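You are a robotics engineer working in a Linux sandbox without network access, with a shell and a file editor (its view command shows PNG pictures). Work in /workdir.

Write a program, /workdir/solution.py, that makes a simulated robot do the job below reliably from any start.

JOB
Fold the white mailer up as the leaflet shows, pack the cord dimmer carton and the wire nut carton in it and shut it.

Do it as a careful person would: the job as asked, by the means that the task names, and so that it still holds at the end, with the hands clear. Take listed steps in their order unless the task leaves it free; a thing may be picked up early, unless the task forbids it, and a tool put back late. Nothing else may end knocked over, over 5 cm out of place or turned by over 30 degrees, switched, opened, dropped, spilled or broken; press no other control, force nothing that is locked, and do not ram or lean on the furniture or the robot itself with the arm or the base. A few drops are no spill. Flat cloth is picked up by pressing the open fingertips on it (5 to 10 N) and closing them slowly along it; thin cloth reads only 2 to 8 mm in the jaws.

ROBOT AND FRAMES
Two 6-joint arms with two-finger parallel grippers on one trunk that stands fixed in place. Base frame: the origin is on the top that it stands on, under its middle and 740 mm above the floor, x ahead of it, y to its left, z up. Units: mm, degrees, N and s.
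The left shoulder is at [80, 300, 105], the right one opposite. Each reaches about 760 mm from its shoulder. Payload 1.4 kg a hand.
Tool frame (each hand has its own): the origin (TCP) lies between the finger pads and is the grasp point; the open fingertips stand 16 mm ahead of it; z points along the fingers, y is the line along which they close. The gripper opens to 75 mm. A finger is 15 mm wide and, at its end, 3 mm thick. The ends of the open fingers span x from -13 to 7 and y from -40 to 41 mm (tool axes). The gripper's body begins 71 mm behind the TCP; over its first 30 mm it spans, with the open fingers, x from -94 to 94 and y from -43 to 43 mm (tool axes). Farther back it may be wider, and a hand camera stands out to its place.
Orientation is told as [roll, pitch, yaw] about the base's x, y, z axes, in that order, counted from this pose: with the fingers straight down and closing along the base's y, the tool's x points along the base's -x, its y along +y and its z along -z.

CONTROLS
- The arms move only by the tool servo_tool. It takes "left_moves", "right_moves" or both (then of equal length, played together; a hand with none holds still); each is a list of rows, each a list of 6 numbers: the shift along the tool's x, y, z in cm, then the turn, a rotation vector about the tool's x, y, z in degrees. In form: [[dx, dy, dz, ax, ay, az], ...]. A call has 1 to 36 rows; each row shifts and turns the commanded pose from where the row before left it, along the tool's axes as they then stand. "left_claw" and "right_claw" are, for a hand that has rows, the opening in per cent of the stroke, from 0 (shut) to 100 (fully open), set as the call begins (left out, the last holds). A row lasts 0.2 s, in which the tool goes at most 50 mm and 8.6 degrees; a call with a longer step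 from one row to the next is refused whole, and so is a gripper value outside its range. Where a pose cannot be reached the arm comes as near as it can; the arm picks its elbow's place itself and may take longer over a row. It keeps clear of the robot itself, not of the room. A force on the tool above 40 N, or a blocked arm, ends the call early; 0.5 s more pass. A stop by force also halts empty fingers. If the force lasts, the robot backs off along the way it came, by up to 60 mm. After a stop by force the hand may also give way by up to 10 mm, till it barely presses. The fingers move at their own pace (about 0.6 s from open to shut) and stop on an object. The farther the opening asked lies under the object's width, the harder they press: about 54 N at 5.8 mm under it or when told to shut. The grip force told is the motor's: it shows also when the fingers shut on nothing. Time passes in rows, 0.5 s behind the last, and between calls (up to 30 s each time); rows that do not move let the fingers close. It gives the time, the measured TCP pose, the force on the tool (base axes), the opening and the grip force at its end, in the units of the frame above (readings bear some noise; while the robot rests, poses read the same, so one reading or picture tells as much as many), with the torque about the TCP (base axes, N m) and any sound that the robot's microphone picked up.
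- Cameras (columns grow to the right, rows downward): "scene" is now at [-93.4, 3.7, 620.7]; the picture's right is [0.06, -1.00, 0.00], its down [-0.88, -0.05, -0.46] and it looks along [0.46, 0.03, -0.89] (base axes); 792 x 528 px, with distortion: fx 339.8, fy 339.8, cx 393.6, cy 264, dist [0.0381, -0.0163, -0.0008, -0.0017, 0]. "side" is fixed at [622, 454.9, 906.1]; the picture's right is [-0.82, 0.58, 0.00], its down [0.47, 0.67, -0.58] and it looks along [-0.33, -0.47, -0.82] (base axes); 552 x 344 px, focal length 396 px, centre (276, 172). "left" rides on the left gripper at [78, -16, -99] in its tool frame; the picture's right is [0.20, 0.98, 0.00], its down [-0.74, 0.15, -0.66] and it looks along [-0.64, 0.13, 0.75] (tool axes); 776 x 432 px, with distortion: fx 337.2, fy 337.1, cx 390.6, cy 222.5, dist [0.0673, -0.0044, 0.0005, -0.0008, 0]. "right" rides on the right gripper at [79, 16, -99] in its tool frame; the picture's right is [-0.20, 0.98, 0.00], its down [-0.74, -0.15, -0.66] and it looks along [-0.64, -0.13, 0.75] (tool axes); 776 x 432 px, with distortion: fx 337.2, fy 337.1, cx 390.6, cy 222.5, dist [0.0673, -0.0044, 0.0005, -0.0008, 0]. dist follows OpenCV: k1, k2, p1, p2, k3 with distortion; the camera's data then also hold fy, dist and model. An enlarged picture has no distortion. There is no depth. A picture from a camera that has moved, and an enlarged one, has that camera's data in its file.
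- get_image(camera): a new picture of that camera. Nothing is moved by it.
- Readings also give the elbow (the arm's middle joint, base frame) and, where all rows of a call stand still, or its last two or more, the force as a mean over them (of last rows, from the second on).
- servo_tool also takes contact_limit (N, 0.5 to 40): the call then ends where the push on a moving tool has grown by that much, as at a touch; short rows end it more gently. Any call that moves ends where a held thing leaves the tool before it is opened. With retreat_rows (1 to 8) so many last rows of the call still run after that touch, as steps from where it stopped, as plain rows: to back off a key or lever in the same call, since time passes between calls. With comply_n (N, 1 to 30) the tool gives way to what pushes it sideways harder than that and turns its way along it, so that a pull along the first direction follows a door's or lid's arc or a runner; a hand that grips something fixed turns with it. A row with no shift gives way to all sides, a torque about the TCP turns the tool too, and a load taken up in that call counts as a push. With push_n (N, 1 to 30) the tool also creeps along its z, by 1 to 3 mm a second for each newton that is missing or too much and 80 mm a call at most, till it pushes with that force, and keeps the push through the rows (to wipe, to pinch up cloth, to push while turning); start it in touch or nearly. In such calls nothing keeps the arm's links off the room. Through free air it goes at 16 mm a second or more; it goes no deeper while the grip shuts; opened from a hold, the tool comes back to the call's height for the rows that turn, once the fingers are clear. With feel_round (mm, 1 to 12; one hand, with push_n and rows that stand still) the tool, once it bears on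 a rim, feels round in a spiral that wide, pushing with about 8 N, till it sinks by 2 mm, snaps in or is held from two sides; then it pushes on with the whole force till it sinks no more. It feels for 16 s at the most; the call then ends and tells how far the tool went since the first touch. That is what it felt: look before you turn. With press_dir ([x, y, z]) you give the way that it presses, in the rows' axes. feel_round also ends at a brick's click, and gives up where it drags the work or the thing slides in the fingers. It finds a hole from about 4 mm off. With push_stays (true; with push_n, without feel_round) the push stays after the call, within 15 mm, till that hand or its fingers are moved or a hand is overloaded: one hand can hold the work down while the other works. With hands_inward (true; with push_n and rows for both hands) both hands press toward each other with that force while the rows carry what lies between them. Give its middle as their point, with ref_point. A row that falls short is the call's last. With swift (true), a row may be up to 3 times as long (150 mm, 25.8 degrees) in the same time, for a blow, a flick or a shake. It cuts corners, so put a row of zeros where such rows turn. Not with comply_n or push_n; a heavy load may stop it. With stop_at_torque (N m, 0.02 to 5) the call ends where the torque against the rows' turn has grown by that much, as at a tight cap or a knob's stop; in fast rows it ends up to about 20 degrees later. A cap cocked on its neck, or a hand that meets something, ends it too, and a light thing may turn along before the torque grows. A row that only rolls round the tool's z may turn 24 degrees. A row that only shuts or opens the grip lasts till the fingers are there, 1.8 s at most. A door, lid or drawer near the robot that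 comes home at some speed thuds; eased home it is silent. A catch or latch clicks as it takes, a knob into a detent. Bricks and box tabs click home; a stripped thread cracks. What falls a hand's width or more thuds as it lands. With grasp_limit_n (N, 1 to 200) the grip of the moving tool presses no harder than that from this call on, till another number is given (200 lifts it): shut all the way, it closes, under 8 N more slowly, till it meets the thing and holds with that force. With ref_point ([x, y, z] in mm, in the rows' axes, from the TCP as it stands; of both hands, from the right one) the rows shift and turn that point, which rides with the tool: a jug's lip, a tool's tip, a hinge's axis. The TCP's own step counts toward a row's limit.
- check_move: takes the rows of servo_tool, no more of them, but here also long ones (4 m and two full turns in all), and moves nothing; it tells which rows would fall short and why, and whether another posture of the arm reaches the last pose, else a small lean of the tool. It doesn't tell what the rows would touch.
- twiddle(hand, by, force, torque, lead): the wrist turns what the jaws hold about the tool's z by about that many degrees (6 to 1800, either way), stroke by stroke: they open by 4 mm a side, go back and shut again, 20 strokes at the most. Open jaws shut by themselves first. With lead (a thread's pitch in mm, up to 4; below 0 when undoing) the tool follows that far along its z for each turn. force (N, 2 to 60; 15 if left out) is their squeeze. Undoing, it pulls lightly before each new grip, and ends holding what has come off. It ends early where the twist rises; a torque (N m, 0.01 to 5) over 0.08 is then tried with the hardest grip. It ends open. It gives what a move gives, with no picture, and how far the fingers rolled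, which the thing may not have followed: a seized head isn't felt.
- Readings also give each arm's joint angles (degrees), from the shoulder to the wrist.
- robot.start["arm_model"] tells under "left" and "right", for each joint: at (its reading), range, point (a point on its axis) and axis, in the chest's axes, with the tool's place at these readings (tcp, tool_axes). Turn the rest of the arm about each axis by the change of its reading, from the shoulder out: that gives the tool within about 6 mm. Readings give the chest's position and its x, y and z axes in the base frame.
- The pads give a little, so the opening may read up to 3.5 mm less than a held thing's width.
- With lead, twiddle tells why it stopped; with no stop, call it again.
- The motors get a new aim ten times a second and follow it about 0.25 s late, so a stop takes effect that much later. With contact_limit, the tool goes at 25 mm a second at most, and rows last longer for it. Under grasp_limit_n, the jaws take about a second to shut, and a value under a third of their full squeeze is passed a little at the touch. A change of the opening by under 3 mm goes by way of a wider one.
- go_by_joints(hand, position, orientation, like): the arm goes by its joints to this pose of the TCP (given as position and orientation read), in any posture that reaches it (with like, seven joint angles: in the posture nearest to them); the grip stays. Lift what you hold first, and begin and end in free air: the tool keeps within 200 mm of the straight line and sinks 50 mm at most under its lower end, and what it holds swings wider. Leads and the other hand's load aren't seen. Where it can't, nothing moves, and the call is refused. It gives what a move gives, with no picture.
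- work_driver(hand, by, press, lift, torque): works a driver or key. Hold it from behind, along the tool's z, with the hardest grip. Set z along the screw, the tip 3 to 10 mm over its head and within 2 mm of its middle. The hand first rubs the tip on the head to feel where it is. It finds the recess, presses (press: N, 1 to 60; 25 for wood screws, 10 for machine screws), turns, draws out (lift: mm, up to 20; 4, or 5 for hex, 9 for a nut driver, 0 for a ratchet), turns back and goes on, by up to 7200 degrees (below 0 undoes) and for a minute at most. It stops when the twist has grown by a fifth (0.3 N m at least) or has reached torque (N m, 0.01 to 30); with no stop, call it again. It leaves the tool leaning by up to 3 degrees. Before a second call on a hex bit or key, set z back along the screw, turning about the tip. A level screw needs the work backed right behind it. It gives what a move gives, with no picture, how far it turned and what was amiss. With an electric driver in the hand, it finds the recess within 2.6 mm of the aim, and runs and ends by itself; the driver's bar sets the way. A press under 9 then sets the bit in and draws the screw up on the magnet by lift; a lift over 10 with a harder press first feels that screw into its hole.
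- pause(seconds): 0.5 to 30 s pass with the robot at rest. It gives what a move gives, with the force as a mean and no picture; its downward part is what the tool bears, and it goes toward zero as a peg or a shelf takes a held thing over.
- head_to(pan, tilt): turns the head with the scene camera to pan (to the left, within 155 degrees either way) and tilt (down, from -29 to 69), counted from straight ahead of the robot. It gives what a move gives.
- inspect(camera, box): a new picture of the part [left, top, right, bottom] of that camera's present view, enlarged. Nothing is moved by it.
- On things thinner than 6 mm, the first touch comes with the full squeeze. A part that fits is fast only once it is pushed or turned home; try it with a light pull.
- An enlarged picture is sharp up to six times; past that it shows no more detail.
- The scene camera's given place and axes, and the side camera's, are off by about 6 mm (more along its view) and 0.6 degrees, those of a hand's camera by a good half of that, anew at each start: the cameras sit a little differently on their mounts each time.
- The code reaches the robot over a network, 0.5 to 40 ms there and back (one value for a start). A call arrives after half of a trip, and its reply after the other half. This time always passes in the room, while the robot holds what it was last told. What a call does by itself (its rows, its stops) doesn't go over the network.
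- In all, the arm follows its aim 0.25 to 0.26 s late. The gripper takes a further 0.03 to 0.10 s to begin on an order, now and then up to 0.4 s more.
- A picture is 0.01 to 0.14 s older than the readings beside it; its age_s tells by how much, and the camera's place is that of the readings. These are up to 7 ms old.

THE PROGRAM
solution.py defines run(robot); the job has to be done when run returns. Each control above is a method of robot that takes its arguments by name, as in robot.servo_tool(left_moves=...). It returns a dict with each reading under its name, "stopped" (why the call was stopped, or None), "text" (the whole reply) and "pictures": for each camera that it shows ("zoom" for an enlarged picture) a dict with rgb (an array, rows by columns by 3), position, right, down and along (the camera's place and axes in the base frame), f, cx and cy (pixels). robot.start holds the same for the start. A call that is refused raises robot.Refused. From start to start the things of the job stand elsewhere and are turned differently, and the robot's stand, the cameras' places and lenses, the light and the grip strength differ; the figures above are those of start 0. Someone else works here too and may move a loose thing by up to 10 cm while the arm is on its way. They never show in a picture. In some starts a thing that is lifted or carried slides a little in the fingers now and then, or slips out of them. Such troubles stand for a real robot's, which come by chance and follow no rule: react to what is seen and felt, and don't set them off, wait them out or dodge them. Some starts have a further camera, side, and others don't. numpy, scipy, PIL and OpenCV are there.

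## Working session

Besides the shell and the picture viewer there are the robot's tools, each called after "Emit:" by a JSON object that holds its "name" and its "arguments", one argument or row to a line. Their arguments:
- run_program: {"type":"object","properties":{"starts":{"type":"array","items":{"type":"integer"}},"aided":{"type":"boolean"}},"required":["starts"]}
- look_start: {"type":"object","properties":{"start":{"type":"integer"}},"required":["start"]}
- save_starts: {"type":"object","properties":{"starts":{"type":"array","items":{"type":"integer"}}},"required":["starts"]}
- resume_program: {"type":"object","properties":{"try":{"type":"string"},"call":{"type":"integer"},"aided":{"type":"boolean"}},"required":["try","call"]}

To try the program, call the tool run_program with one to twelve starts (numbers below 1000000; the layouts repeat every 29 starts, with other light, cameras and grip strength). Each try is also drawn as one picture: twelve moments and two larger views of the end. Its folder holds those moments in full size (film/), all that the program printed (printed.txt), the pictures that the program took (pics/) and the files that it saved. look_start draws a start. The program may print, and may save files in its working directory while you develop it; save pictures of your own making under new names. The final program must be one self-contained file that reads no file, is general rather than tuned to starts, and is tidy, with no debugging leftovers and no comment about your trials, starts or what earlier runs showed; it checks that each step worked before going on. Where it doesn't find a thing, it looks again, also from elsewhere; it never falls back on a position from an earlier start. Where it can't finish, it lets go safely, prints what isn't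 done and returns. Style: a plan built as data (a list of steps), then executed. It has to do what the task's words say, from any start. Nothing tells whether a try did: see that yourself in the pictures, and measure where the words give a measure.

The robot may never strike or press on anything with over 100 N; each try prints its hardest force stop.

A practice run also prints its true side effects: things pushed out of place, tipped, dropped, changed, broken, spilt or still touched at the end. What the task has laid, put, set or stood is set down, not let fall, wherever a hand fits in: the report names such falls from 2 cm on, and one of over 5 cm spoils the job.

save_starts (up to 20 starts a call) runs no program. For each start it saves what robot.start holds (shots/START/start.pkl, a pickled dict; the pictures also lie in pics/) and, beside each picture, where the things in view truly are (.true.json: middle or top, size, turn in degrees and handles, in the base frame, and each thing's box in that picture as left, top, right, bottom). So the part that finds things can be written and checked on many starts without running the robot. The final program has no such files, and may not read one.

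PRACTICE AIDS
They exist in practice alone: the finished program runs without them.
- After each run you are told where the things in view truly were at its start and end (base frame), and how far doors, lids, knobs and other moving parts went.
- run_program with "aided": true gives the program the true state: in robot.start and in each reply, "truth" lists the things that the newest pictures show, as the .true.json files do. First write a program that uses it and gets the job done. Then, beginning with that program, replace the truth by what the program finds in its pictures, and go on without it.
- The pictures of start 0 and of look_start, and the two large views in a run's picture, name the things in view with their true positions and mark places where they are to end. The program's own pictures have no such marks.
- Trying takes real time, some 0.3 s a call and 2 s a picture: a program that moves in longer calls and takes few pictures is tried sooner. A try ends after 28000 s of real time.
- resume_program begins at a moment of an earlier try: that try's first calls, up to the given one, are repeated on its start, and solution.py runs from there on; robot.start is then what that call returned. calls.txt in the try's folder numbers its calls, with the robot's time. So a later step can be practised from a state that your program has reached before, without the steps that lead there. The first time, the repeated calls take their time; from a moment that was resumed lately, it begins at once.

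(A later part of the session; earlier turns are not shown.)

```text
truly, at the end (base frame, mm): white mailer middle [292.0, 0.0, 2.0], turned -89.0 degrees; cord dimmer carton middle [289.0, -2.0, 12.0], turned 91.0 degrees; white mailer inside top [296.0, 0.0, 3.0], turned -89.0 degrees; wire nut carton middle [289.0, -1.0, 30.0], turned 91.0 degrees; white mailer left wall top middle [291.0, 85.0, 65.0], turned to 87.4 degrees (shut 90.0, open 0.0); white mailer right wall top middle [293.0, -85.0, 64.0], turned to 92.1 degrees (shut 90.0, open 0.0); white mailer left outer wall middle [291.0, 89.0, 33.0], turned to 89.6 degrees (shut 90.0, open 0.0); white mailer left front ear middle [259.0, 85.0, 34.0], turned to 89.4 degrees (shut 90.0, open 0.0); white mailer right outer wall middle [293.0, -88.0, 33.0], turned to 89.6 degrees (shut 90.0, open 0.0); white mailer right front ear middle [261.0, -85.0, 34.0], turned to 89.6 degrees (shut 90.0, open 0.0); white mailer left inner wall middle [291.0, 81.0, 34.0], turned to 91.9 degrees (shut 90.0, open 0.0); white mailer left lid wing middle [292.0, 77.0, 40.0], turned to 90.4 degrees (shut 90.0, open 0.0); white mailer left back ear middle [319.0, 86.0, 31.0], turned to 89.5 degrees (shut 90.0, open 0.0); white mailer right inner wall middle [293.0, -81.0, 34.0], turned to 87.2 degrees (shut 90.0, open 0.0); white mailer right lid wing middle [294.0, -77.0, 40.0], turned to 90.8 degrees (shut 90.0, open 0.0); white mailer right back ear middle [321.0, -85.0, 31.0], turned to 89.5 degrees (shut 90.0, open 0.0)
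truly, parts that move: white mailer right front ear turns from 90 (shut) to 0 (open) degrees: -0 at the start, -47.1 to 151.1 on the way, 89.6 at the end; white mailer right wall top turns from 90 (shut) to 0 (open) degrees: -0 at the start, -0.6 to 98.4 on the way, 92.1 at the end; white mailer right inner wall turns from 90 (shut) to 0 (open) degrees: -0 at the start, -0 to 111.5 on the way, 87.2 at the end; white mailer right outer wall turns from 90 (shut) to 0 (open) degrees: -0 at the start, -5.2 to 90.4 on the way, 89.6 at the end; white mailer front wall turns from 90 (shut) to 0 (open) degrees: 0 at the start, -23.5 to 153.4 on the way, 84.6 at the end; white mailer right back ear turns from 90 (shut) to 0 (open) degrees: 0 at the start, 0 to 146.1 on the way, 89.5 at the end; white mailer left front ear turns from 90 (shut) to 0 (open) degrees: -0 at the start, -47.1 to 149.3 on the way, 89.4 at the end; white mailer back wall turns from 90 (shut) to 0 (open) degrees: -0 at the start, -0 to 138.2 on the way, 91.2 at the end
solution.py:98: RuntimeWarning: invalid value encountered in divide
  return np.linalg.norm(points - np.outer(np.clip(points @ way / (way @ way), 0, 1), way), axis=1).min()
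The mailer is folded, packed and shut.

start 46: the program ran to its end; ended at 740 s after 400 calls; force stops 0; side effects: none; picture: runs/071_start46/film.png
truly, at the start (base frame, mm): white mailer middle [250.0, 75.0, 2.0], turned 70.0 degrees; cord dimmer carton middle [162.0, 519.0, 9.0], turned -173.0 degrees; white mailer inside top [246.0, 76.0, 3.0], turned 70.0 degrees; wire nut carton middle [70.0, -132.0, 9.0], turned -11.0 degrees; white mailer right inner wall middle [314.0, 253.0, 2.0], turned to -0.0 degrees (shut 90.0, open 0.0); white mailer right wall top middle [302.0, 221.0, 2.0], turned to -0.0 degrees (shut 90.0, open 0.0); white mailer right front ear middle [363.0, 149.0, 2.0], turned to -0.0 degrees (shut 90.0, open 0.0); white mailer right outer wall middle [291.0, 188.0, 2.0], turned to -0.0 degrees (shut 90.0, open 0.0); white mailer right back ear middle [210.0, 204.0, 2.0], turned to 0.0 degrees (shut 90.0, open 0.0); white mailer front wall middle [328.0, 47.0, 2.0], turned to 0.0 degrees (shut 90.0, open 0.0); white mailer left front ear middle [290.0, -54.0, 2.0], turned to -0.0 degrees (shut 90.0, open 0.0); white mailer right lid wing middle [129.0, 225.0, 2.0], turned to 0.0 degrees (shut 90.0, open 0.0); white mailer left inner wall middle [186.0, -103.0, 2.0], turned to -0.0 degrees (shut 90.0, open 0.0); white mailer back wall middle [172.0, 103.0, 2.0], turned to -0.0 degrees (shut 90.0, open 0.0); white mailer left wall top middle [198.0, -71.0, 2.0], turned to -0.0 degrees (shut 90.0, open 0.0); white mailer left outer wall middle [209.0, -38.0, 2.0], turned to -0.0 degrees (shut 90.0, open 0.0)
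truly, at the end (base frame, mm): white mailer middle [287.0, 1.0, 2.0], turned -91.0 degrees; cord dimmer carton middle [287.0, 2.0, 12.0], turned 88.0 degrees; white mailer inside top [291.0, 1.0, 3.0], turned -91.0 degrees; wire nut carton middle [283.0, 1.0, 30.0], turned 87.0 degrees; white mailer left wall top middle [289.0, 86.0, 65.0], turned to 88.2 degrees (shut 90.0, open 0.0); white mailer right wall top middle [285.0, -84.0, 64.0], turned to 94.3 degrees (shut 90.0, open 0.0); white mailer left outer wall middle [289.0, 90.0, 33.0], turned to 89.6 degrees (shut 90.0, open 0.0); white mailer left front ear middle [258.0, 87.0, 33.0], turned to 89.4 degrees (shut 90.0, open 0.0); white mailer right outer wall middle [285.0, -87.0, 33.0], turned to 89.6 degrees (shut 90.0, open 0.0); white mailer left inner wall middle [289.0, 83.0, 34.0], turned to 91.1 degrees (shut 90.0, open 0.0); white mailer right front ear middle [254.0, -83.0, 33.0], turned to 89.4 degrees (shut 90.0, open 0.0); white mailer left lid wing middle [291.0, 78.0, 39.0], turned to 90.7 degrees (shut 90.0, open 0.0); white mailer left back ear middle [318.0, 86.0, 31.0], turned to 89.5 degrees (shut 90.0, open 0.0); white mailer right inner wall middle [285.0, -80.0, 33.0], turned to 85.1 degrees (shut 90.0, open 0.0); white mailer right back ear middle [314.0, -85.0, 31.0], turned to 89.5 degrees (shut 90.0, open 0.0); white mailer right lid wing middle [287.0, -76.0, 39.0], turned to 90.3 degrees (shut 90.0, open 0.0)
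truly, parts that move: white mailer right inner wall turns from 90 (shut) to 0 (open) degrees: -0 at the start, -0 to 112.4 on the way, 85.1 at the end; white mailer right wall top turns from 90 (shut) to 0 (open) degrees: -0 at the start, -0.8 to 95.6 on the way, 94.3 at the end; white mailer right front ear turns from 90 (shut) to 0 (open) degrees: -0 at the start, -35 to 148.9 on the way, 89.4 at the end; white mailer right outer wall turns from 90 (shut) to 0 (open) degrees: -0 at the start, -3.9 to 90.4 on the way, 89.6 at the end; white mailer right back ear turns from 90 (shut) to 0 (open) degrees: 0 at the start, 0 to 148 on the way, 89.5 at the end; white mailer front wall turns from 90 (shut) to 0 (open) degrees: 0 at the start, -23.8 to 150.3 on the way, 85 at the end; white mailer left front ear turns from 90 (shut) to 0 (open) degrees: -0 at the start, -35 to 149.3 on the way, 89.4 at the end; white mailer right lid wing turns from 90 (shut) to 0 (open) degrees: 0 at the start, -0.2 to 172 on the way, 90.3 at the end
solution.py:98: RuntimeWarning: invalid value encountered in divide
  return np.linalg.norm(points - np.outer(np.clip(points @ way / (way @ way), 0, 1), way), axis=1).min()
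pack the cord dimmer carton: stopped in row 9 (left hand): the held thing left the tool; the commanded pose is now the measured one; trying again
The mailer is folded, packed and shut.

start 36: the program ran to its end; ended at 940 s after 508 calls; force stops 0; side effects: none; picture: runs/071_start36/film.png
truly, at the start (base frame, mm): white mailer middle [182.0, 76.0, 2.0], turned 110.0 degrees; cord dimmer carton middle [128.0, 428.0, 9.0], turned 136.0 degrees; white mailer inside top [178.0, 75.0, 3.0], turned 110.0 degrees; wire nut carton middle [297.0, -189.0, 9.0], turned -60.0 degrees; yellow t-shirt middle [0.0, 628.0, 35.0], its own corners (two of the hem, then the upper outer ends) [[27.0, 586.0, 1.0], [-10.0, 626.0, 1.0], [27.0, 741.0, 1.0], [36.0, 658.0, 1.0]], the middle of its top edge [21.0, 660.0, 58.0], 16% lying open; white mailer left inner wall middle [246.0, -101.0, 2.0], turned to -0.0 degrees (shut 90.0, open 0.0); white mailer left wall top middle [234.0, -69.0, 2.0], turned to -0.0 degrees (shut 90.0, open 0.0); white mailer right inner wall middle [119.0, 254.0, 2.0], turned to -0.0 degrees (shut 90.0, open 0.0); white link lead middle [52.0, 875.0, 3.0]; blue link lead middle [-48.0, 850.0, 2.0]; white mailer left outer wall middle [223.0, -37.0, 2.0], turned to -0.0 degrees (shut 90.0, open 0.0); white mailer left front ear middle [295.0, 3.0, 2.0], turned to -0.0 degrees (shut 90.0, open 0.0); white mailer right wall top middle [130.0, 222.0, 2.0], turned to -0.0 degrees (shut 90.0, open 0.0); white mailer left back ear middle [142.0, -52.0, 2.0], turned to 0.0 degrees (shut 90.0, open 0.0); white mailer right outer wall middle [142.0, 189.0, 2.0], turned to -0.0 degrees (shut 90.0, open 0.0); white mailer right front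 ear middle [223.0, 205.0, 2.0], turned to -0.0 degrees (shut 90.0, open 0.0)
truly, at the end (base frame, mm): white mailer middle [305.0, 0.0, 2.0], turned -96.0 degrees; cord dimmer carton middle [298.0, -4.0, 12.0], turned 85.0 degrees; white mailer inside top [309.0, -1.0, 3.0], turned -96.0 degrees; wire nut carton middle [300.0, -1.0, 30.0], turned 85.0 degrees; white mailer right wall top middle [296.0, -85.0, 65.0], turned to 91.0 degrees (shut 90.0, open 0.0); white mailer left wall top middle [314.0, 85.0, 65.0], turned to 86.2 degrees (shut 90.0, open 0.0); white mailer right lid wing middle [297.0, -77.0, 76.0], turned to 90.3 degrees (shut 90.0, open 0.0); white mailer left lid wing middle [314.0, 76.0, 76.0], turned to 90.7 degrees (shut 90.0, open 0.0); white mailer left front ear middle [283.0, 88.0, 33.0], turned to 89.4 degrees (shut 90.0, open 0.0); white mailer right outer wall middle [296.0, -88.0, 33.0], turned to 89.5 degrees (shut 90.0, open 0.0); white mailer left outer wall middle [314.0, 88.0, 33.0], turned to 89.5 degrees (shut 90.0, open 0.0); white mailer right front ear middle [265.0, -82.0, 33.0], turned to 89.4 degrees (shut 90.0, open 0.0); white mailer right back ear middle [326.0, -88.0, 33.0], turned to 89.4 degrees (shut 90.0, open 0.0); white mailer left inner wall middle [313.0, 81.0, 34.0], turned to 93.2 degrees (shut 90.0, open 0.0); white mailer right inner wall middle [296.0, -81.0, 34.0], turned to 88.3 degrees (shut 90.0, open 0.0); white mailer left back ear middle [344.0, 81.0, 33.0], turned to 89.4 degrees (shut 90.0, open 0.0)
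truly, parts that move: white mailer left inner wall turns from 90 (shut) to 0 (open) degrees: -0 at the start, -0 to 112.8 on the way, 93.2 at the end; white mailer left wall top turns from 90 (shut) to 0 (open) degrees: -0 at the start, -0.7 to 95 on the way, 86.2 at the end; white mailer right inner wall turns from 90 (shut) to 0 (open) degrees: -0 at the start, -0 to 112.2 on the way, 88.3 at the end; white mailer left outer wall turns from 90 (shut) to 0 (open) degrees: -0 at the start, -4.7 to 90.5 on the way, 89.5 at the end; white mailer left front ear turns from 90 (shut) to 0 (open) degrees: -0 at the start, -47.1 to 149.2 on the way, 89.4 at the end; white mailer right wall top turns from 90 (shut) to 0 (open) degrees: -0 at the start, -0.6 to 96.8 on the way, 91 at the end; white mailer left back ear turns from 90 (shut) to 0 (open) degrees: 0 at the start, -0.5 to 149.2 on the way, 89.4 at the end; white mailer right outer wall turns from 90 (shut) to 0 (open) degrees: -0 at the start, -3.3 to 90.4 on the way, 89.5 at the end
solution.py:98: RuntimeWarning: invalid value encountered in divide
  return np.linalg.norm(points - np.outer(np.clip(points @ way / (way @ way), 0, 1), way), axis=1).min()
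roll the left side wall in: the tab did not click into its slot; trying again
shut the lid: the lid stands at only 47 degrees; trying again
shut the lid: the lid stands at only 51 degrees; trying again
Stopped: the lid stands at only 55 degrees.
Not done: shut the lid.

start 57: the program ran to its end; ended at 757 s after 402 calls; force stops 0; side effects: none; picture: runs/071_start57/film.png
truly, at the start (base frame, mm): white mailer middle [248.0, 207.0, 2.0], turned 58.0 degrees; cord dimmer carton middle [266.0, 563.0, 9.0], turned -130.0 degrees; white mailer inside top [244.0, 209.0, 3.0], turned 58.0 degrees; wire nut carton middle [136.0, -90.0, 9.0], turned -134.0 degrees; white mailer right front ear middle [374.0, 256.0, 2.0], turned to -0.0 degrees (shut 90.0, open 0.0); white mailer right wall top middle [329.0, 339.0, 2.0], turned to -0.0 degrees (shut 90.0, open 0.0); white mailer right inner wall middle [347.0, 368.0, 2.0], turned to -0.0 degrees (shut 90.0, open 0.0); white mailer right outer wall middle [311.0, 309.0, 2.0], turned to -0.0 degrees (shut 90.0, open 0.0); white mailer front wall middle [318.0, 164.0, 2.0], turned to 0.0 degrees (shut 90.0, open 0.0); white mailer right back ear middle [235.0, 342.0, 2.0], turned to 0.0 degrees (shut 90.0, open 0.0); white mailer back wall middle [177.0, 251.0, 2.0], turned to -0.0 degrees (shut 90.0, open 0.0); white mailer right lid wing middle [161.0, 379.0, 2.0], turned to 0.0 degrees (shut 90.0, open 0.0); white mailer left front ear middle [260.0, 73.0, 2.0], turned to -0.0 degrees (shut 90.0, open 0.0); white mailer left outer wall middle [184.0, 105.0, 2.0], turned to -0.0 degrees (shut 90.0, open 0.0); white mailer lid middle [108.0, 294.0, 2.0], turned to -0.0 degrees (shut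 90.0, open 0.0); white mailer left back ear middle [122.0, 159.0, 2.0], turned to 0.0 degrees (shut 90.0, open 0.0)
truly, at the end (base frame, mm): white mailer middle [284.0, 0.0, 2.0], turned -92.0 degrees; cord dimmer carton middle [281.0, 0.0, 12.0], turned 88.0 degrees; white mailer inside top [288.0, 0.0, 3.0], turned -92.0 degrees; wire nut carton middle [282.0, -1.0, 30.0], turned -91.0 degrees; white mailer left wall top middle [287.0, 86.0, 65.0], turned to 89.6 degrees (shut 90.0, open 0.0); white mailer right wall top middle [282.0, -85.0, 64.0], turned to 94.4 degrees (shut 90.0, open 0.0); white mailer left outer wall middle [287.0, 89.0, 33.0], turned to 89.6 degrees (shut 90.0, open 0.0); white mailer right outer wall middle [282.0, -88.0, 33.0], turned to 89.6 degrees (shut 90.0, open 0.0); white mailer left front ear middle [255.0, 86.0, 33.0], turned to 89.4 degrees (shut 90.0, open 0.0); white mailer left inner wall middle [286.0, 82.0, 34.0], turned to 89.7 degrees (shut 90.0, open 0.0); white mailer right front ear middle [250.0, -84.0, 33.0], turned to 89.4 degrees (shut 90.0, open 0.0); white mailer left lid wing middle [288.0, 77.0, 39.0], turned to 90.6 degrees (shut 90.0, open 0.0); white mailer left back ear middle [315.0, 85.0, 31.0], turned to 89.5 degrees (shut 90.0, open 0.0); white mailer right inner wall middle [282.0, -81.0, 33.0], turned to 84.9 degrees (shut 90.0, open 0.0); white mailer right back ear middle [310.0, -86.0, 31.0], turned to 89.5 degrees (shut 90.0, open 0.0); white mailer right lid wing middle [283.0, -76.0, 39.0], turned to 91.1 degrees (shut 90.0, open 0.0)
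truly, parts that move: white mailer right front ear turns from 90 (shut) to 0 (open) degrees: -0 at the start, -47.2 to 149.1 on the way, 89.4 at the end; white mailer right wall top turns from 90 (shut) to 0 (open) degrees: -0 at the start, -0.7 to 98 on the way, 94.4 at the end; white mailer right inner wall turns from 90 (shut) to 0 (open) degrees: -0 at the start, -0 to 110.3 on the way, 84.9 at the end; white mailer right outer wall turns from 90 (shut) to 0 (open) degrees: -0 at the start, -4.3 to 90.4 on the way, 89.6 at the end; white mailer front wall turns from 90 (shut) to 0 (open) degrees: 0 at the start, -23.9 to 153.4 on the way, 85.1 at the end; white mailer right back ear turns from 90 (shut) to 0 (open) degrees: 0 at the start, 0 to 148.3 on the way, 89.5 at the end; white mailer back wall turns from 90 (shut) to 0 (open) degrees: -0 at the start, -0 to 138.3 on the way, 91.2 at the end; white mailer right lid wing turns from 90 (shut) to 0 (open) degrees: 0 at the start, 0 to 172 on the way, 91.1 at the end
solution.py:98: RuntimeWarning: invalid value encountered in divide
  return np.linalg.norm(points - np.outer(np.clip(points @ way / (way @ way), 0, 1), way), axis=1).min()
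make room by the wire nut carton: stopped in row 11 (right hand): the held thing left the tool; the commanded pose is now the measured one; trying again
The mailer is folded, packed and shut.

start 48: the program ran to its end; ended at 732 s after 379 calls; force stops 0; side effects: none; picture: runs/071_start48/film.png
truly, at the start (base frame, mm): white mailer middle [148.0, 27.0, 2.0], turned 108.0 degrees; cord dimmer carton middle [155.0, 464.0, 9.0], turned 4.0 degrees; white mailer inside top [144.0, 25.0, 3.0], turned 108.0 degrees; wire nut carton middle [250.0, -235.0, 9.0], turned -167.0 degrees; white mailer left inner wall middle [205.0, -153.0, 2.0], turned to -0.0 degrees (shut 90.0, open 0.0); white mailer right front ear middle [194.0, 154.0, 2.0], turned to -0.0 degrees (shut 90.0, open 0.0); white mailer left wall top middle [195.0, -121.0, 2.0], turned to -0.0 degrees (shut 90.0, open 0.0); white mailer left front ear middle [258.0, -51.0, 2.0], turned to -0.0 degrees (shut 90.0, open 0.0); white mailer front wall middle [227.0, 51.0, 2.0], turned to 0.0 degrees (shut 90.0, open 0.0); white mailer left outer wall middle [184.0, -88.0, 2.0], turned to -0.0 degrees (shut 90.0, open 0.0); white mailer right inner wall middle [91.0, 207.0, 2.0], turned to -0.0 degrees (shut 90.0, open 0.0); white mailer right wall top middle [102.0, 174.0, 2.0], turned to -0.0 degrees (shut 90.0, open 0.0); white mailer right outer wall middle [112.0, 141.0, 2.0], turned to -0.0 degrees (shut 90.0, open 0.0); white mailer left back ear middle [103.0, -101.0, 2.0], turned to 0.0 degrees (shut 90.0, open 0.0); white mailer right back ear middle [38.0, 105.0, 2.0], turned to 0.0 degrees (shut 90.0, open 0.0); white mailer left lid wing middle [22.0, -118.0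, 2.0], turned to 0.0 degrees (shut 90.0, open 0.0)
truly, at the end (base frame, mm): white mailer middle [262.0, 2.0, 2.0], turned -91.0 degrees; cord dimmer carton middle [260.0, 5.0, 12.0], turned -90.0 degrees; white mailer inside top [266.0, 2.0, 3.0], turned -91.0 degrees; wire nut carton middle [261.0, 0.0, 30.0], turned -91.0 degrees; white mailer right wall top middle [260.0, -83.0, 64.0], turned to 94.6 degrees (shut 90.0, open 0.0); white mailer left wall top middle [264.0, 87.0, 65.0], turned to 89.1 degrees (shut 90.0, open 0.0); white mailer right outer wall middle [260.0, -86.0, 33.0], turned to 89.6 degrees (shut 90.0, open 0.0); white mailer left outer wall middle [264.0, 91.0, 33.0], turned to 89.6 degrees (shut 90.0, open 0.0); white mailer right back ear middle [288.0, -84.0, 31.0], turned to 89.5 degrees (shut 90.0, open 0.0); white mailer left front ear middle [233.0, 88.0, 33.0], turned to 89.4 degrees (shut 90.0, open 0.0); white mailer right front ear middle [229.0, -82.0, 33.0], turned to 89.4 degrees (shut 90.0, open 0.0); white mailer right inner wall middle [260.0, -79.0, 33.0], turned to 84.8 degrees (shut 90.0, open 0.0); white mailer left inner wall middle [264.0, 83.0, 34.0], turned to 90.2 degrees (shut 90.0, open 0.0); white mailer right lid wing middle [262.0, -75.0, 39.0], turned to 90.6 degrees (shut 90.0, open 0.0); white mailer left back ear middle [292.0, 87.0, 31.0], turned to 89.5 degrees (shut 90.0, open 0.0); white mailer left lid wing middle [265.0, 79.0, 39.0], turned to 90.8 degrees (shut 90.0, open 0.0)
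truly, parts that move: white mailer left inner wall turns from 90 (shut) to 0 (open) degrees: -0 at the start, -0 to 111 on the way, 90.2 at the end; white mailer right front ear turns from 90 (shut) to 0 (open) degrees: -0 at the start, -50.8 to 149 on the way, 89.4 at the end; white mailer left wall top turns from 90 (shut) to 0 (open) degrees: -0 at the start, -0.7 to 92.3 on the way, 89.1 at the end; white mailer left front ear turns from 90 (shut) to 0 (open) degrees: -0 at the start, -50.8 to 149.4 on the way, 89.4 at the end; white mailer front wall turns from 90 (shut) to 0 (open) degrees: 0 at the start, -23.7 to 154.4 on the way, 85.3 at the end; white mailer left outer wall turns from 90 (shut) to 0 (open) degrees: -0 at the start, -3.3 to 90.4 on the way, 89.6 at the end; white mailer right inner wall turns from 90 (shut) to 0 (open) degrees: -0 at the start, -0 to 112.7 on the way, 84.8 at the end; white mailer right wall top turns from 90 (shut) to 0 (open) degrees: -0 at the start, -0.7 to 98 on the way, 94.6 at the end
solution.py:98: RuntimeWarning: invalid value encountered in divide
  return np.linalg.norm(points - np.outer(np.clip(points @ way / (way @ way), 0, 1), way), axis=1).min()
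The mailer is folded, packed and shut.

start 32: the program ran to its end; ended at 1 s after 2 calls; force stops 0; side effects: none; picture: runs/071_start32/film.png
truly, at the start (base frame, mm): white mailer middle [398.0, -248.0, 2.0], turned -4.0 degrees; cord dimmer carton middle [732.0, -126.0, 9.0], turned -37.0 degrees; white mailer inside top [398.0, -244.0, 3.0], turned -4.0 degrees; wire nut carton middle [155.0, -43.0, 9.0], turned 110.0 degrees; white mailer front wall middle [393.0, -330.0, 2.0], turned to 0.0 degrees (shut 90.0, open 0.0); mailer leaflet middle [431.0, 191.0, 133.0], turned 13.0 degrees; white mailer right front ear middle [500.0, -336.0, 2.0], turned to -0.0 degrees (shut 90.0, open 0.0); white mailer left front ear middle [286.0, -322.0, 2.0], turned to -0.0 degrees (shut 90.0, open 0.0); white mailer right outer wall middle [518.0, -255.0, 2.0], turned to -0.0 degrees (shut 90.0, open 0.0); white mailer back wall middle [404.0, -165.0, 2.0], turned to -0.0 degrees (shut 90.0, open 0.0); white mailer left outer wall middle [278.0, -240.0, 2.0], turned to -0.0 degrees (shut 90.0, open 0.0); white mailer right wall top middle [553.0, -258.0, 2.0], turned to -0.0 degrees (shut 90.0, open 0.0); white mailer left wall top middle [244.0, -238.0, 2.0], turned to -0.0 degrees (shut 90.0, open 0.0); white mailer right back ear middle [511.0, -173.0, 2.0], turned to 0.0 degrees (shut 90.0, open 0.0); white mailer left back ear middle [296.0, -159.0, 2.0], turned to 0.0 degrees (shut 90.0, open 0.0); white mailer right inner wall middle [587.0, -260.0, 2.0], turned to -0.0 degrees (shut 90.0, open 0.0)
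truly, at the end (base frame, mm): white mailer middle [398.0, -248.0, 2.0], turned -4.0 degrees; cord dimmer carton middle [732.0, -126.0, 9.0], turned -37.0 degrees; white mailer inside top [398.0, -244.0, 3.0], turned -4.0 degrees; wire nut carton middle [155.0, -43.0, 9.0], turned 110.0 degrees; white mailer front wall middle [393.0, -330.0, 2.0], turned to 0.0 degrees (shut 90.0, open 0.0); mailer leaflet middle [431.0, 191.0, 133.0], turned 13.0 degrees; white mailer right front ear middle [500.0, -336.0, 2.0], turned to -0.0 degrees (shut 90.0, open 0.0); white mailer left front ear middle [286.0, -322.0, 2.0], turned to -0.0 degrees (shut 90.0, open 0.0); white mailer right outer wall middle [518.0, -255.0, 2.0], turned to -0.0 degrees (shut 90.0, open 0.0); white mailer back wall middle [404.0, -165.0, 2.0], turned to -0.0 degrees (shut 90.0, open 0.0); white mailer left outer wall middle [278.0, -240.0, 2.0], turned to -0.0 degrees (shut 90.0, open 0.0); white mailer right wall top middle [553.0, -258.0, 2.0], turned to -0.0 degrees (shut 90.0, open 0.0); white mailer left wall top middle [244.0, -238.0, 2.0], turned to -0.0 degrees (shut 90.0, open 0.0); white mailer right back ear middle [511.0, -173.0, 2.0], turned to 0.0 degrees (shut 90.0, open 0.0); white mailer left back ear middle [296.0, -159.0, 2.0], turned to 0.0 degrees (shut 90.0, open 0.0); white mailer right inner wall middle [587.0, -260.0, 2.0], turned to -0.0 degrees (shut 90.0, open 0.0)
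truly, parts that move: white mailer front wall turns from 90 (shut) to 0 (open) degrees: 0 at the start, 0 to 0 on the way, 0 at the end; white mailer right front ear turns from 90 (shut) to 0 (open) degrees: -0 at the start, -0 to -0 on the way, -0 at the end; white mailer left front ear turns from 90 (shut) to 0 (open) degrees: -0 at the start, -0 to -0 on the way, -0 at the end; white mailer right outer wall turns from 90 (shut) to 0 (open) degrees: -0 at the start, -0 to -0 on the way, -0 at the end; white mailer back wall turns from 90 (shut) to 0 (open) degrees: -0 at the start, -0 to -0 on the way, -0 at the end; white mailer left outer wall turns from 90 (shut) to 0 (open) degrees: -0 at the start, -0 to -0 on the way, -0 at the end; white mailer right wall top turns from 90 (shut) to 0 (open) degrees: -0 at the start, -0 to -0 on the way, -0 at the end; white mailer left wall top turns from 90 (shut) to 0 (open) degrees: -0 at the start, -0 to -0 on the way, -0 at the end
Stopped: the mailer does not lie where both hands can work on it.
Not done: find the flat mailer; check the arms against the cameras; survey the table; make room by the cord dimmer carton; make room by the wire nut carton; draw the blank between the hands; check the arms at the place of work; break the crease of the front wall; raise the front wall and the back wall; turn the box round; stand the front wall upright; fold the left back ear in; fold the left front ear in; fold the right back ear in; fold the right front ear in; roll the left side wall in; roll the right side wall in; pack the cord dimmer carton; pack the wire nut carton; crease the wings of the lid; fold the left wing square; fold the right wing square; fold the flap; shut the lid.

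start 49: the program ran to its end; ended at 725 s after 381 calls; force stops 1, the hardest at 40 N; side effects: none; picture: runs/071_start49/film.png
truly, at the start (base frame, mm): white mailer middle [236.0, 218.0, 2.0], turned 117.0 degrees; cord dimmer carton middle [53.0, 573.0, 9.0], turned 159.0 degrees; white mailer inside top [232.0, 216.0, 3.0], turned 117.0 degrees; wire nut carton middle [241.0, -60.0, 9.0], turned 50.0 degrees; white mailer front wall middle [309.0, 255.0, 2.0], turned to 0.0 degrees (shut 90.0, open 0.0); white mailer left front ear middle [357.0, 159.0, 2.0], turned to -0.0 degrees (shut 90.0, open 0.0); white mailer right front ear middle [260.0, 351.0, 2.0], turned to -0.0 degrees (shut 90.0, open 0.0); white mailer left outer wall middle [290.0, 111.0, 2.0], turned to -0.0 degrees (shut 90.0, open 0.0); white mailer right outer wall middle [182.0, 325.0, 2.0], turned to -0.0 degrees (shut 90.0, open 0.0); white mailer left wall top middle [305.0, 80.0, 2.0], turned to -0.0 degrees (shut 90.0, open 0.0); white mailer right wall top middle [166.0, 357.0, 2.0], turned to -0.0 degrees (shut 90.0, open 0.0); white mailer left inner wall middle [321.0, 50.0, 2.0], turned to -0.0 degrees (shut 90.0, open 0.0); white mailer right inner wall middle [151.0, 387.0, 2.0], turned to -0.0 degrees (shut 90.0, open 0.0); white mailer back wall middle [161.0, 181.0, 2.0], turned to -0.0 degrees (shut 90.0, open 0.0); white mailer left back ear middle [211.0, 86.0, 2.0], turned to 0.0 degrees (shut 90.0, open 0.0); white mailer right back ear middle [114.0, 278.0, 2.0], turned to 0.0 degrees (shut 90.0, open 0.0)
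truly, at the end (base frame, mm): white mailer middle [291.0, -2.0, 2.0], turned -91.0 degrees; cord dimmer carton middle [287.0, -2.0, 12.0], turned -90.0 degrees; white mailer inside top [295.0, -2.0, 3.0], turned -91.0 degrees; wire nut carton middle [287.0, -1.0, 30.0], turned 90.0 degrees; white mailer left wall top middle [292.0, 83.0, 65.0], turned to 87.1 degrees (shut 90.0, open 0.0); white mailer right wall top middle [289.0, -88.0, 65.0], turned to 90.9 degrees (shut 90.0, open 0.0); white mailer left outer wall middle [292.0, 86.0, 33.0], turned to 89.6 degrees (shut 90.0, open 0.0); white mailer right outer wall middle [289.0, -91.0, 33.0], turned to 89.6 degrees (shut 90.0, open 0.0); white mailer left front ear middle [261.0, 83.0, 34.0], turned to 89.4 degrees (shut 90.0, open 0.0); white mailer right front ear middle [258.0, -87.0, 34.0], turned to 89.4 degrees (shut 90.0, open 0.0); white mailer left inner wall middle [292.0, 79.0, 34.0], turned to 92.2 degrees (shut 90.0, open 0.0); white mailer right inner wall middle [290.0, -84.0, 34.0], turned to 88.4 degrees (shut 90.0, open 0.0); white mailer left lid wing middle [294.0, 74.0, 39.0], turned to 90.8 degrees (shut 90.0, open 0.0); white mailer left back ear middle [321.0, 82.0, 31.0], turned to 89.5 degrees (shut 90.0, open 0.0); white mailer right lid wing middle [291.0, -79.0, 39.0], turned to 91.1 degrees (shut 90.0, open 0.0); white mailer right back ear middle [318.0, -88.0, 31.0], turned to 89.5 degrees (shut 90.0, open 0.0)
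truly, parts that move: white mailer front wall turns from 90 (shut) to 0 (open) degrees: 0 at the start, -22.8 to 151.7 on the way, 84.4 at the end; white mailer left front ear turns from 90 (shut) to 0 (open) degrees: -0 at the start, -40.6 to 149.4 on the way, 89.4 at the end; white mailer right front ear turns from 90 (shut) to 0 (open) degrees: -0 at the start, -40.6 to 149.3 on the way, 89.4 at the end; white mailer left outer wall turns from 90 (shut) to 0 (open) degrees: -0 at the start, -4 to 90.6 on the way, 89.6 at the end; white mailer right outer wall turns from 90 (shut) to 0 (open) degrees: -0 at the start, -5 to 90.4 on the way, 89.6 at the end; white mailer left wall top turns from 90 (shut) to 0 (open) degrees: -0 at the start, -0.6 to 93.8 on the way, 87.1 at the end; white mailer right wall top turns from 90 (shut) to 0 (open) degrees: -0 at the start, -0.8 to 96.2 on the way, 90.9 at the end; white mailer left inner wall turns from 90 (shut) to 0 (open) degrees: -0 at the start, -0.1 to 112.9 on the way, 92.2 at the end
solution.py:98: RuntimeWarning: invalid value encountered in divide
  return np.linalg.norm(points - np.outer(np.clip(points @ way / (way @ way), 0, 1), way), axis=1).min()
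The mailer is folded, packed and shut.

start 56: the program ran to its end; ended at 742 s after 390 calls; force stops 2, the hardest at 42 N; side effects: none; picture: runs/071_start56/film.png
truly, at the start (base frame, mm): white mailer middle [267.0, 138.0, 2.0], turned 82.0 degrees; cord dimmer carton middle [170.0, 648.0, 9.0], turned -107.0 degrees; white mailer inside top [263.0, 139.0, 3.0], turned 82.0 degrees; wire nut carton middle [123.0, -71.0, 9.0], turned 157.0 degrees; white mailer right front ear middle [362.0, 234.0, 2.0], turned to -0.0 degrees (shut 90.0, open 0.0); white mailer right inner wall middle [292.0, 326.0, 2.0], turned to -0.0 degrees (shut 90.0, open 0.0); white mailer right wall top middle [287.0, 292.0, 2.0], turned to -0.0 degrees (shut 90.0, open 0.0); white mailer right outer wall middle [283.0, 257.0, 2.0], turned to -0.0 degrees (shut 90.0, open 0.0); white mailer front wall middle [349.0, 128.0, 2.0], turned to 0.0 degrees (shut 90.0, open 0.0); white mailer right back ear middle [200.0, 256.0, 2.0], turned to 0.0 degrees (shut 90.0, open 0.0); white mailer back wall middle [184.0, 149.0, 2.0], turned to -0.0 degrees (shut 90.0, open 0.0); white mailer left front ear middle [334.0, 21.0, 2.0], turned to -0.0 degrees (shut 90.0, open 0.0); white mailer right lid wing middle [117.0, 259.0, 2.0], turned to 0.0 degrees (shut 90.0, open 0.0); white mailer left inner wall middle [242.0, -49.0, 2.0], turned to -0.0 degrees (shut 90.0, open 0.0); white mailer left outer wall middle [251.0, 19.0, 2.0], turned to -0.0 degrees (shut 90.0, open 0.0); white mailer left wall top middle [247.0, -15.0, 2.0], turned to -0.0 degrees (shut 90.0, open 0.0)
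truly, at the end (base frame, mm): white mailer middle [274.0, 0.0, 2.0], turned -90.0 degrees; cord dimmer carton middle [270.0, -3.0, 12.0], turned 90.0 degrees; white mailer inside top [278.0, 0.0, 3.0], turned -90.0 degrees; wire nut carton middle [271.0, 0.0, 30.0], turned -91.0 degrees; white mailer left wall top middle [274.0, 85.0, 65.0], turned to 88.7 degrees (shut 90.0, open 0.0); white mailer right wall top middle [273.0, -85.0, 64.0], turned to 94.3 degrees (shut 90.0, open 0.0); white mailer left outer wall middle [274.0, 89.0, 33.0], turned to 89.6 degrees (shut 90.0, open 0.0); white mailer right outer wall middle [273.0, -89.0, 33.0], turned to 89.6 degrees (shut 90.0, open 0.0); white mailer left front ear middle [243.0, 85.0, 33.0], turned to 89.4 degrees (shut 90.0, open 0.0); white mailer right front ear middle [242.0, -85.0, 33.0], turned to 89.4 degrees (shut 90.0, open 0.0); white mailer left inner wall middle [274.0, 81.0, 34.0], turned to 90.7 degrees (shut 90.0, open 0.0); white mailer left lid wing middle [276.0, 77.0, 39.0], turned to 90.0 degrees (shut 90.0, open 0.0); white mailer left back ear middle [303.0, 85.0, 31.0], turned to 89.5 degrees (shut 90.0, open 0.0); white mailer right inner wall middle [273.0, -81.0, 33.0], turned to 85.1 degrees (shut 90.0, open 0.0); white mailer right back ear middle [302.0, -85.0, 31.0], turned to 89.5 degrees (shut 90.0, open 0.0); white mailer right lid wing middle [275.0, -77.0, 39.0], turned to 90.3 degrees (shut 90.0, open 0.0)
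truly, parts that move: white mailer right front ear turns from 90 (shut) to 0 (open) degrees: -0 at the start, -42.7 to 149.1 on the way, 89.4 at the end; white mailer right inner wall turns from 90 (shut) to 0 (open) degrees: -0 at the start, -0.2 to 112.2 on the way, 85.1 at the end; white mailer right wall top turns from 90 (shut) to 0 (open) degrees: -0 at the start, -0.6 to 98.4 on the way, 94.3 at the end; white mailer right outer wall turns from 90 (shut) to 0 (open) degrees: -0 at the start, -4.5 to 90.4 on the way, 89.6 at the end; white mailer front wall turns from 90 (shut) to 0 (open) degrees: 0 at the start, -25.3 to 152.2 on the way, 84.9 at the end; white mailer right back ear turns from 90 (shut) to 0 (open) degrees: 0 at the start, 0 to 148.5 on the way, 89.5 at the end; white mailer back wall turns from 90 (shut) to 0 (open) degrees: -0 at the start, -0 to 138.3 on the way, 91.2 at the end; white mailer left front ear turns from 90 (shut) to 0 (open) degrees: -0 at the start, -42.7 to 150.4 on the way, 89.4 at the end
solution.py:98: RuntimeWarning: invalid value encountered in divide
  return np.linalg.norm(points - np.outer(np.clip(points @ way / (way @ way), 0, 1), way), axis=1).min()
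The mailer is folded, packed and shut.
```

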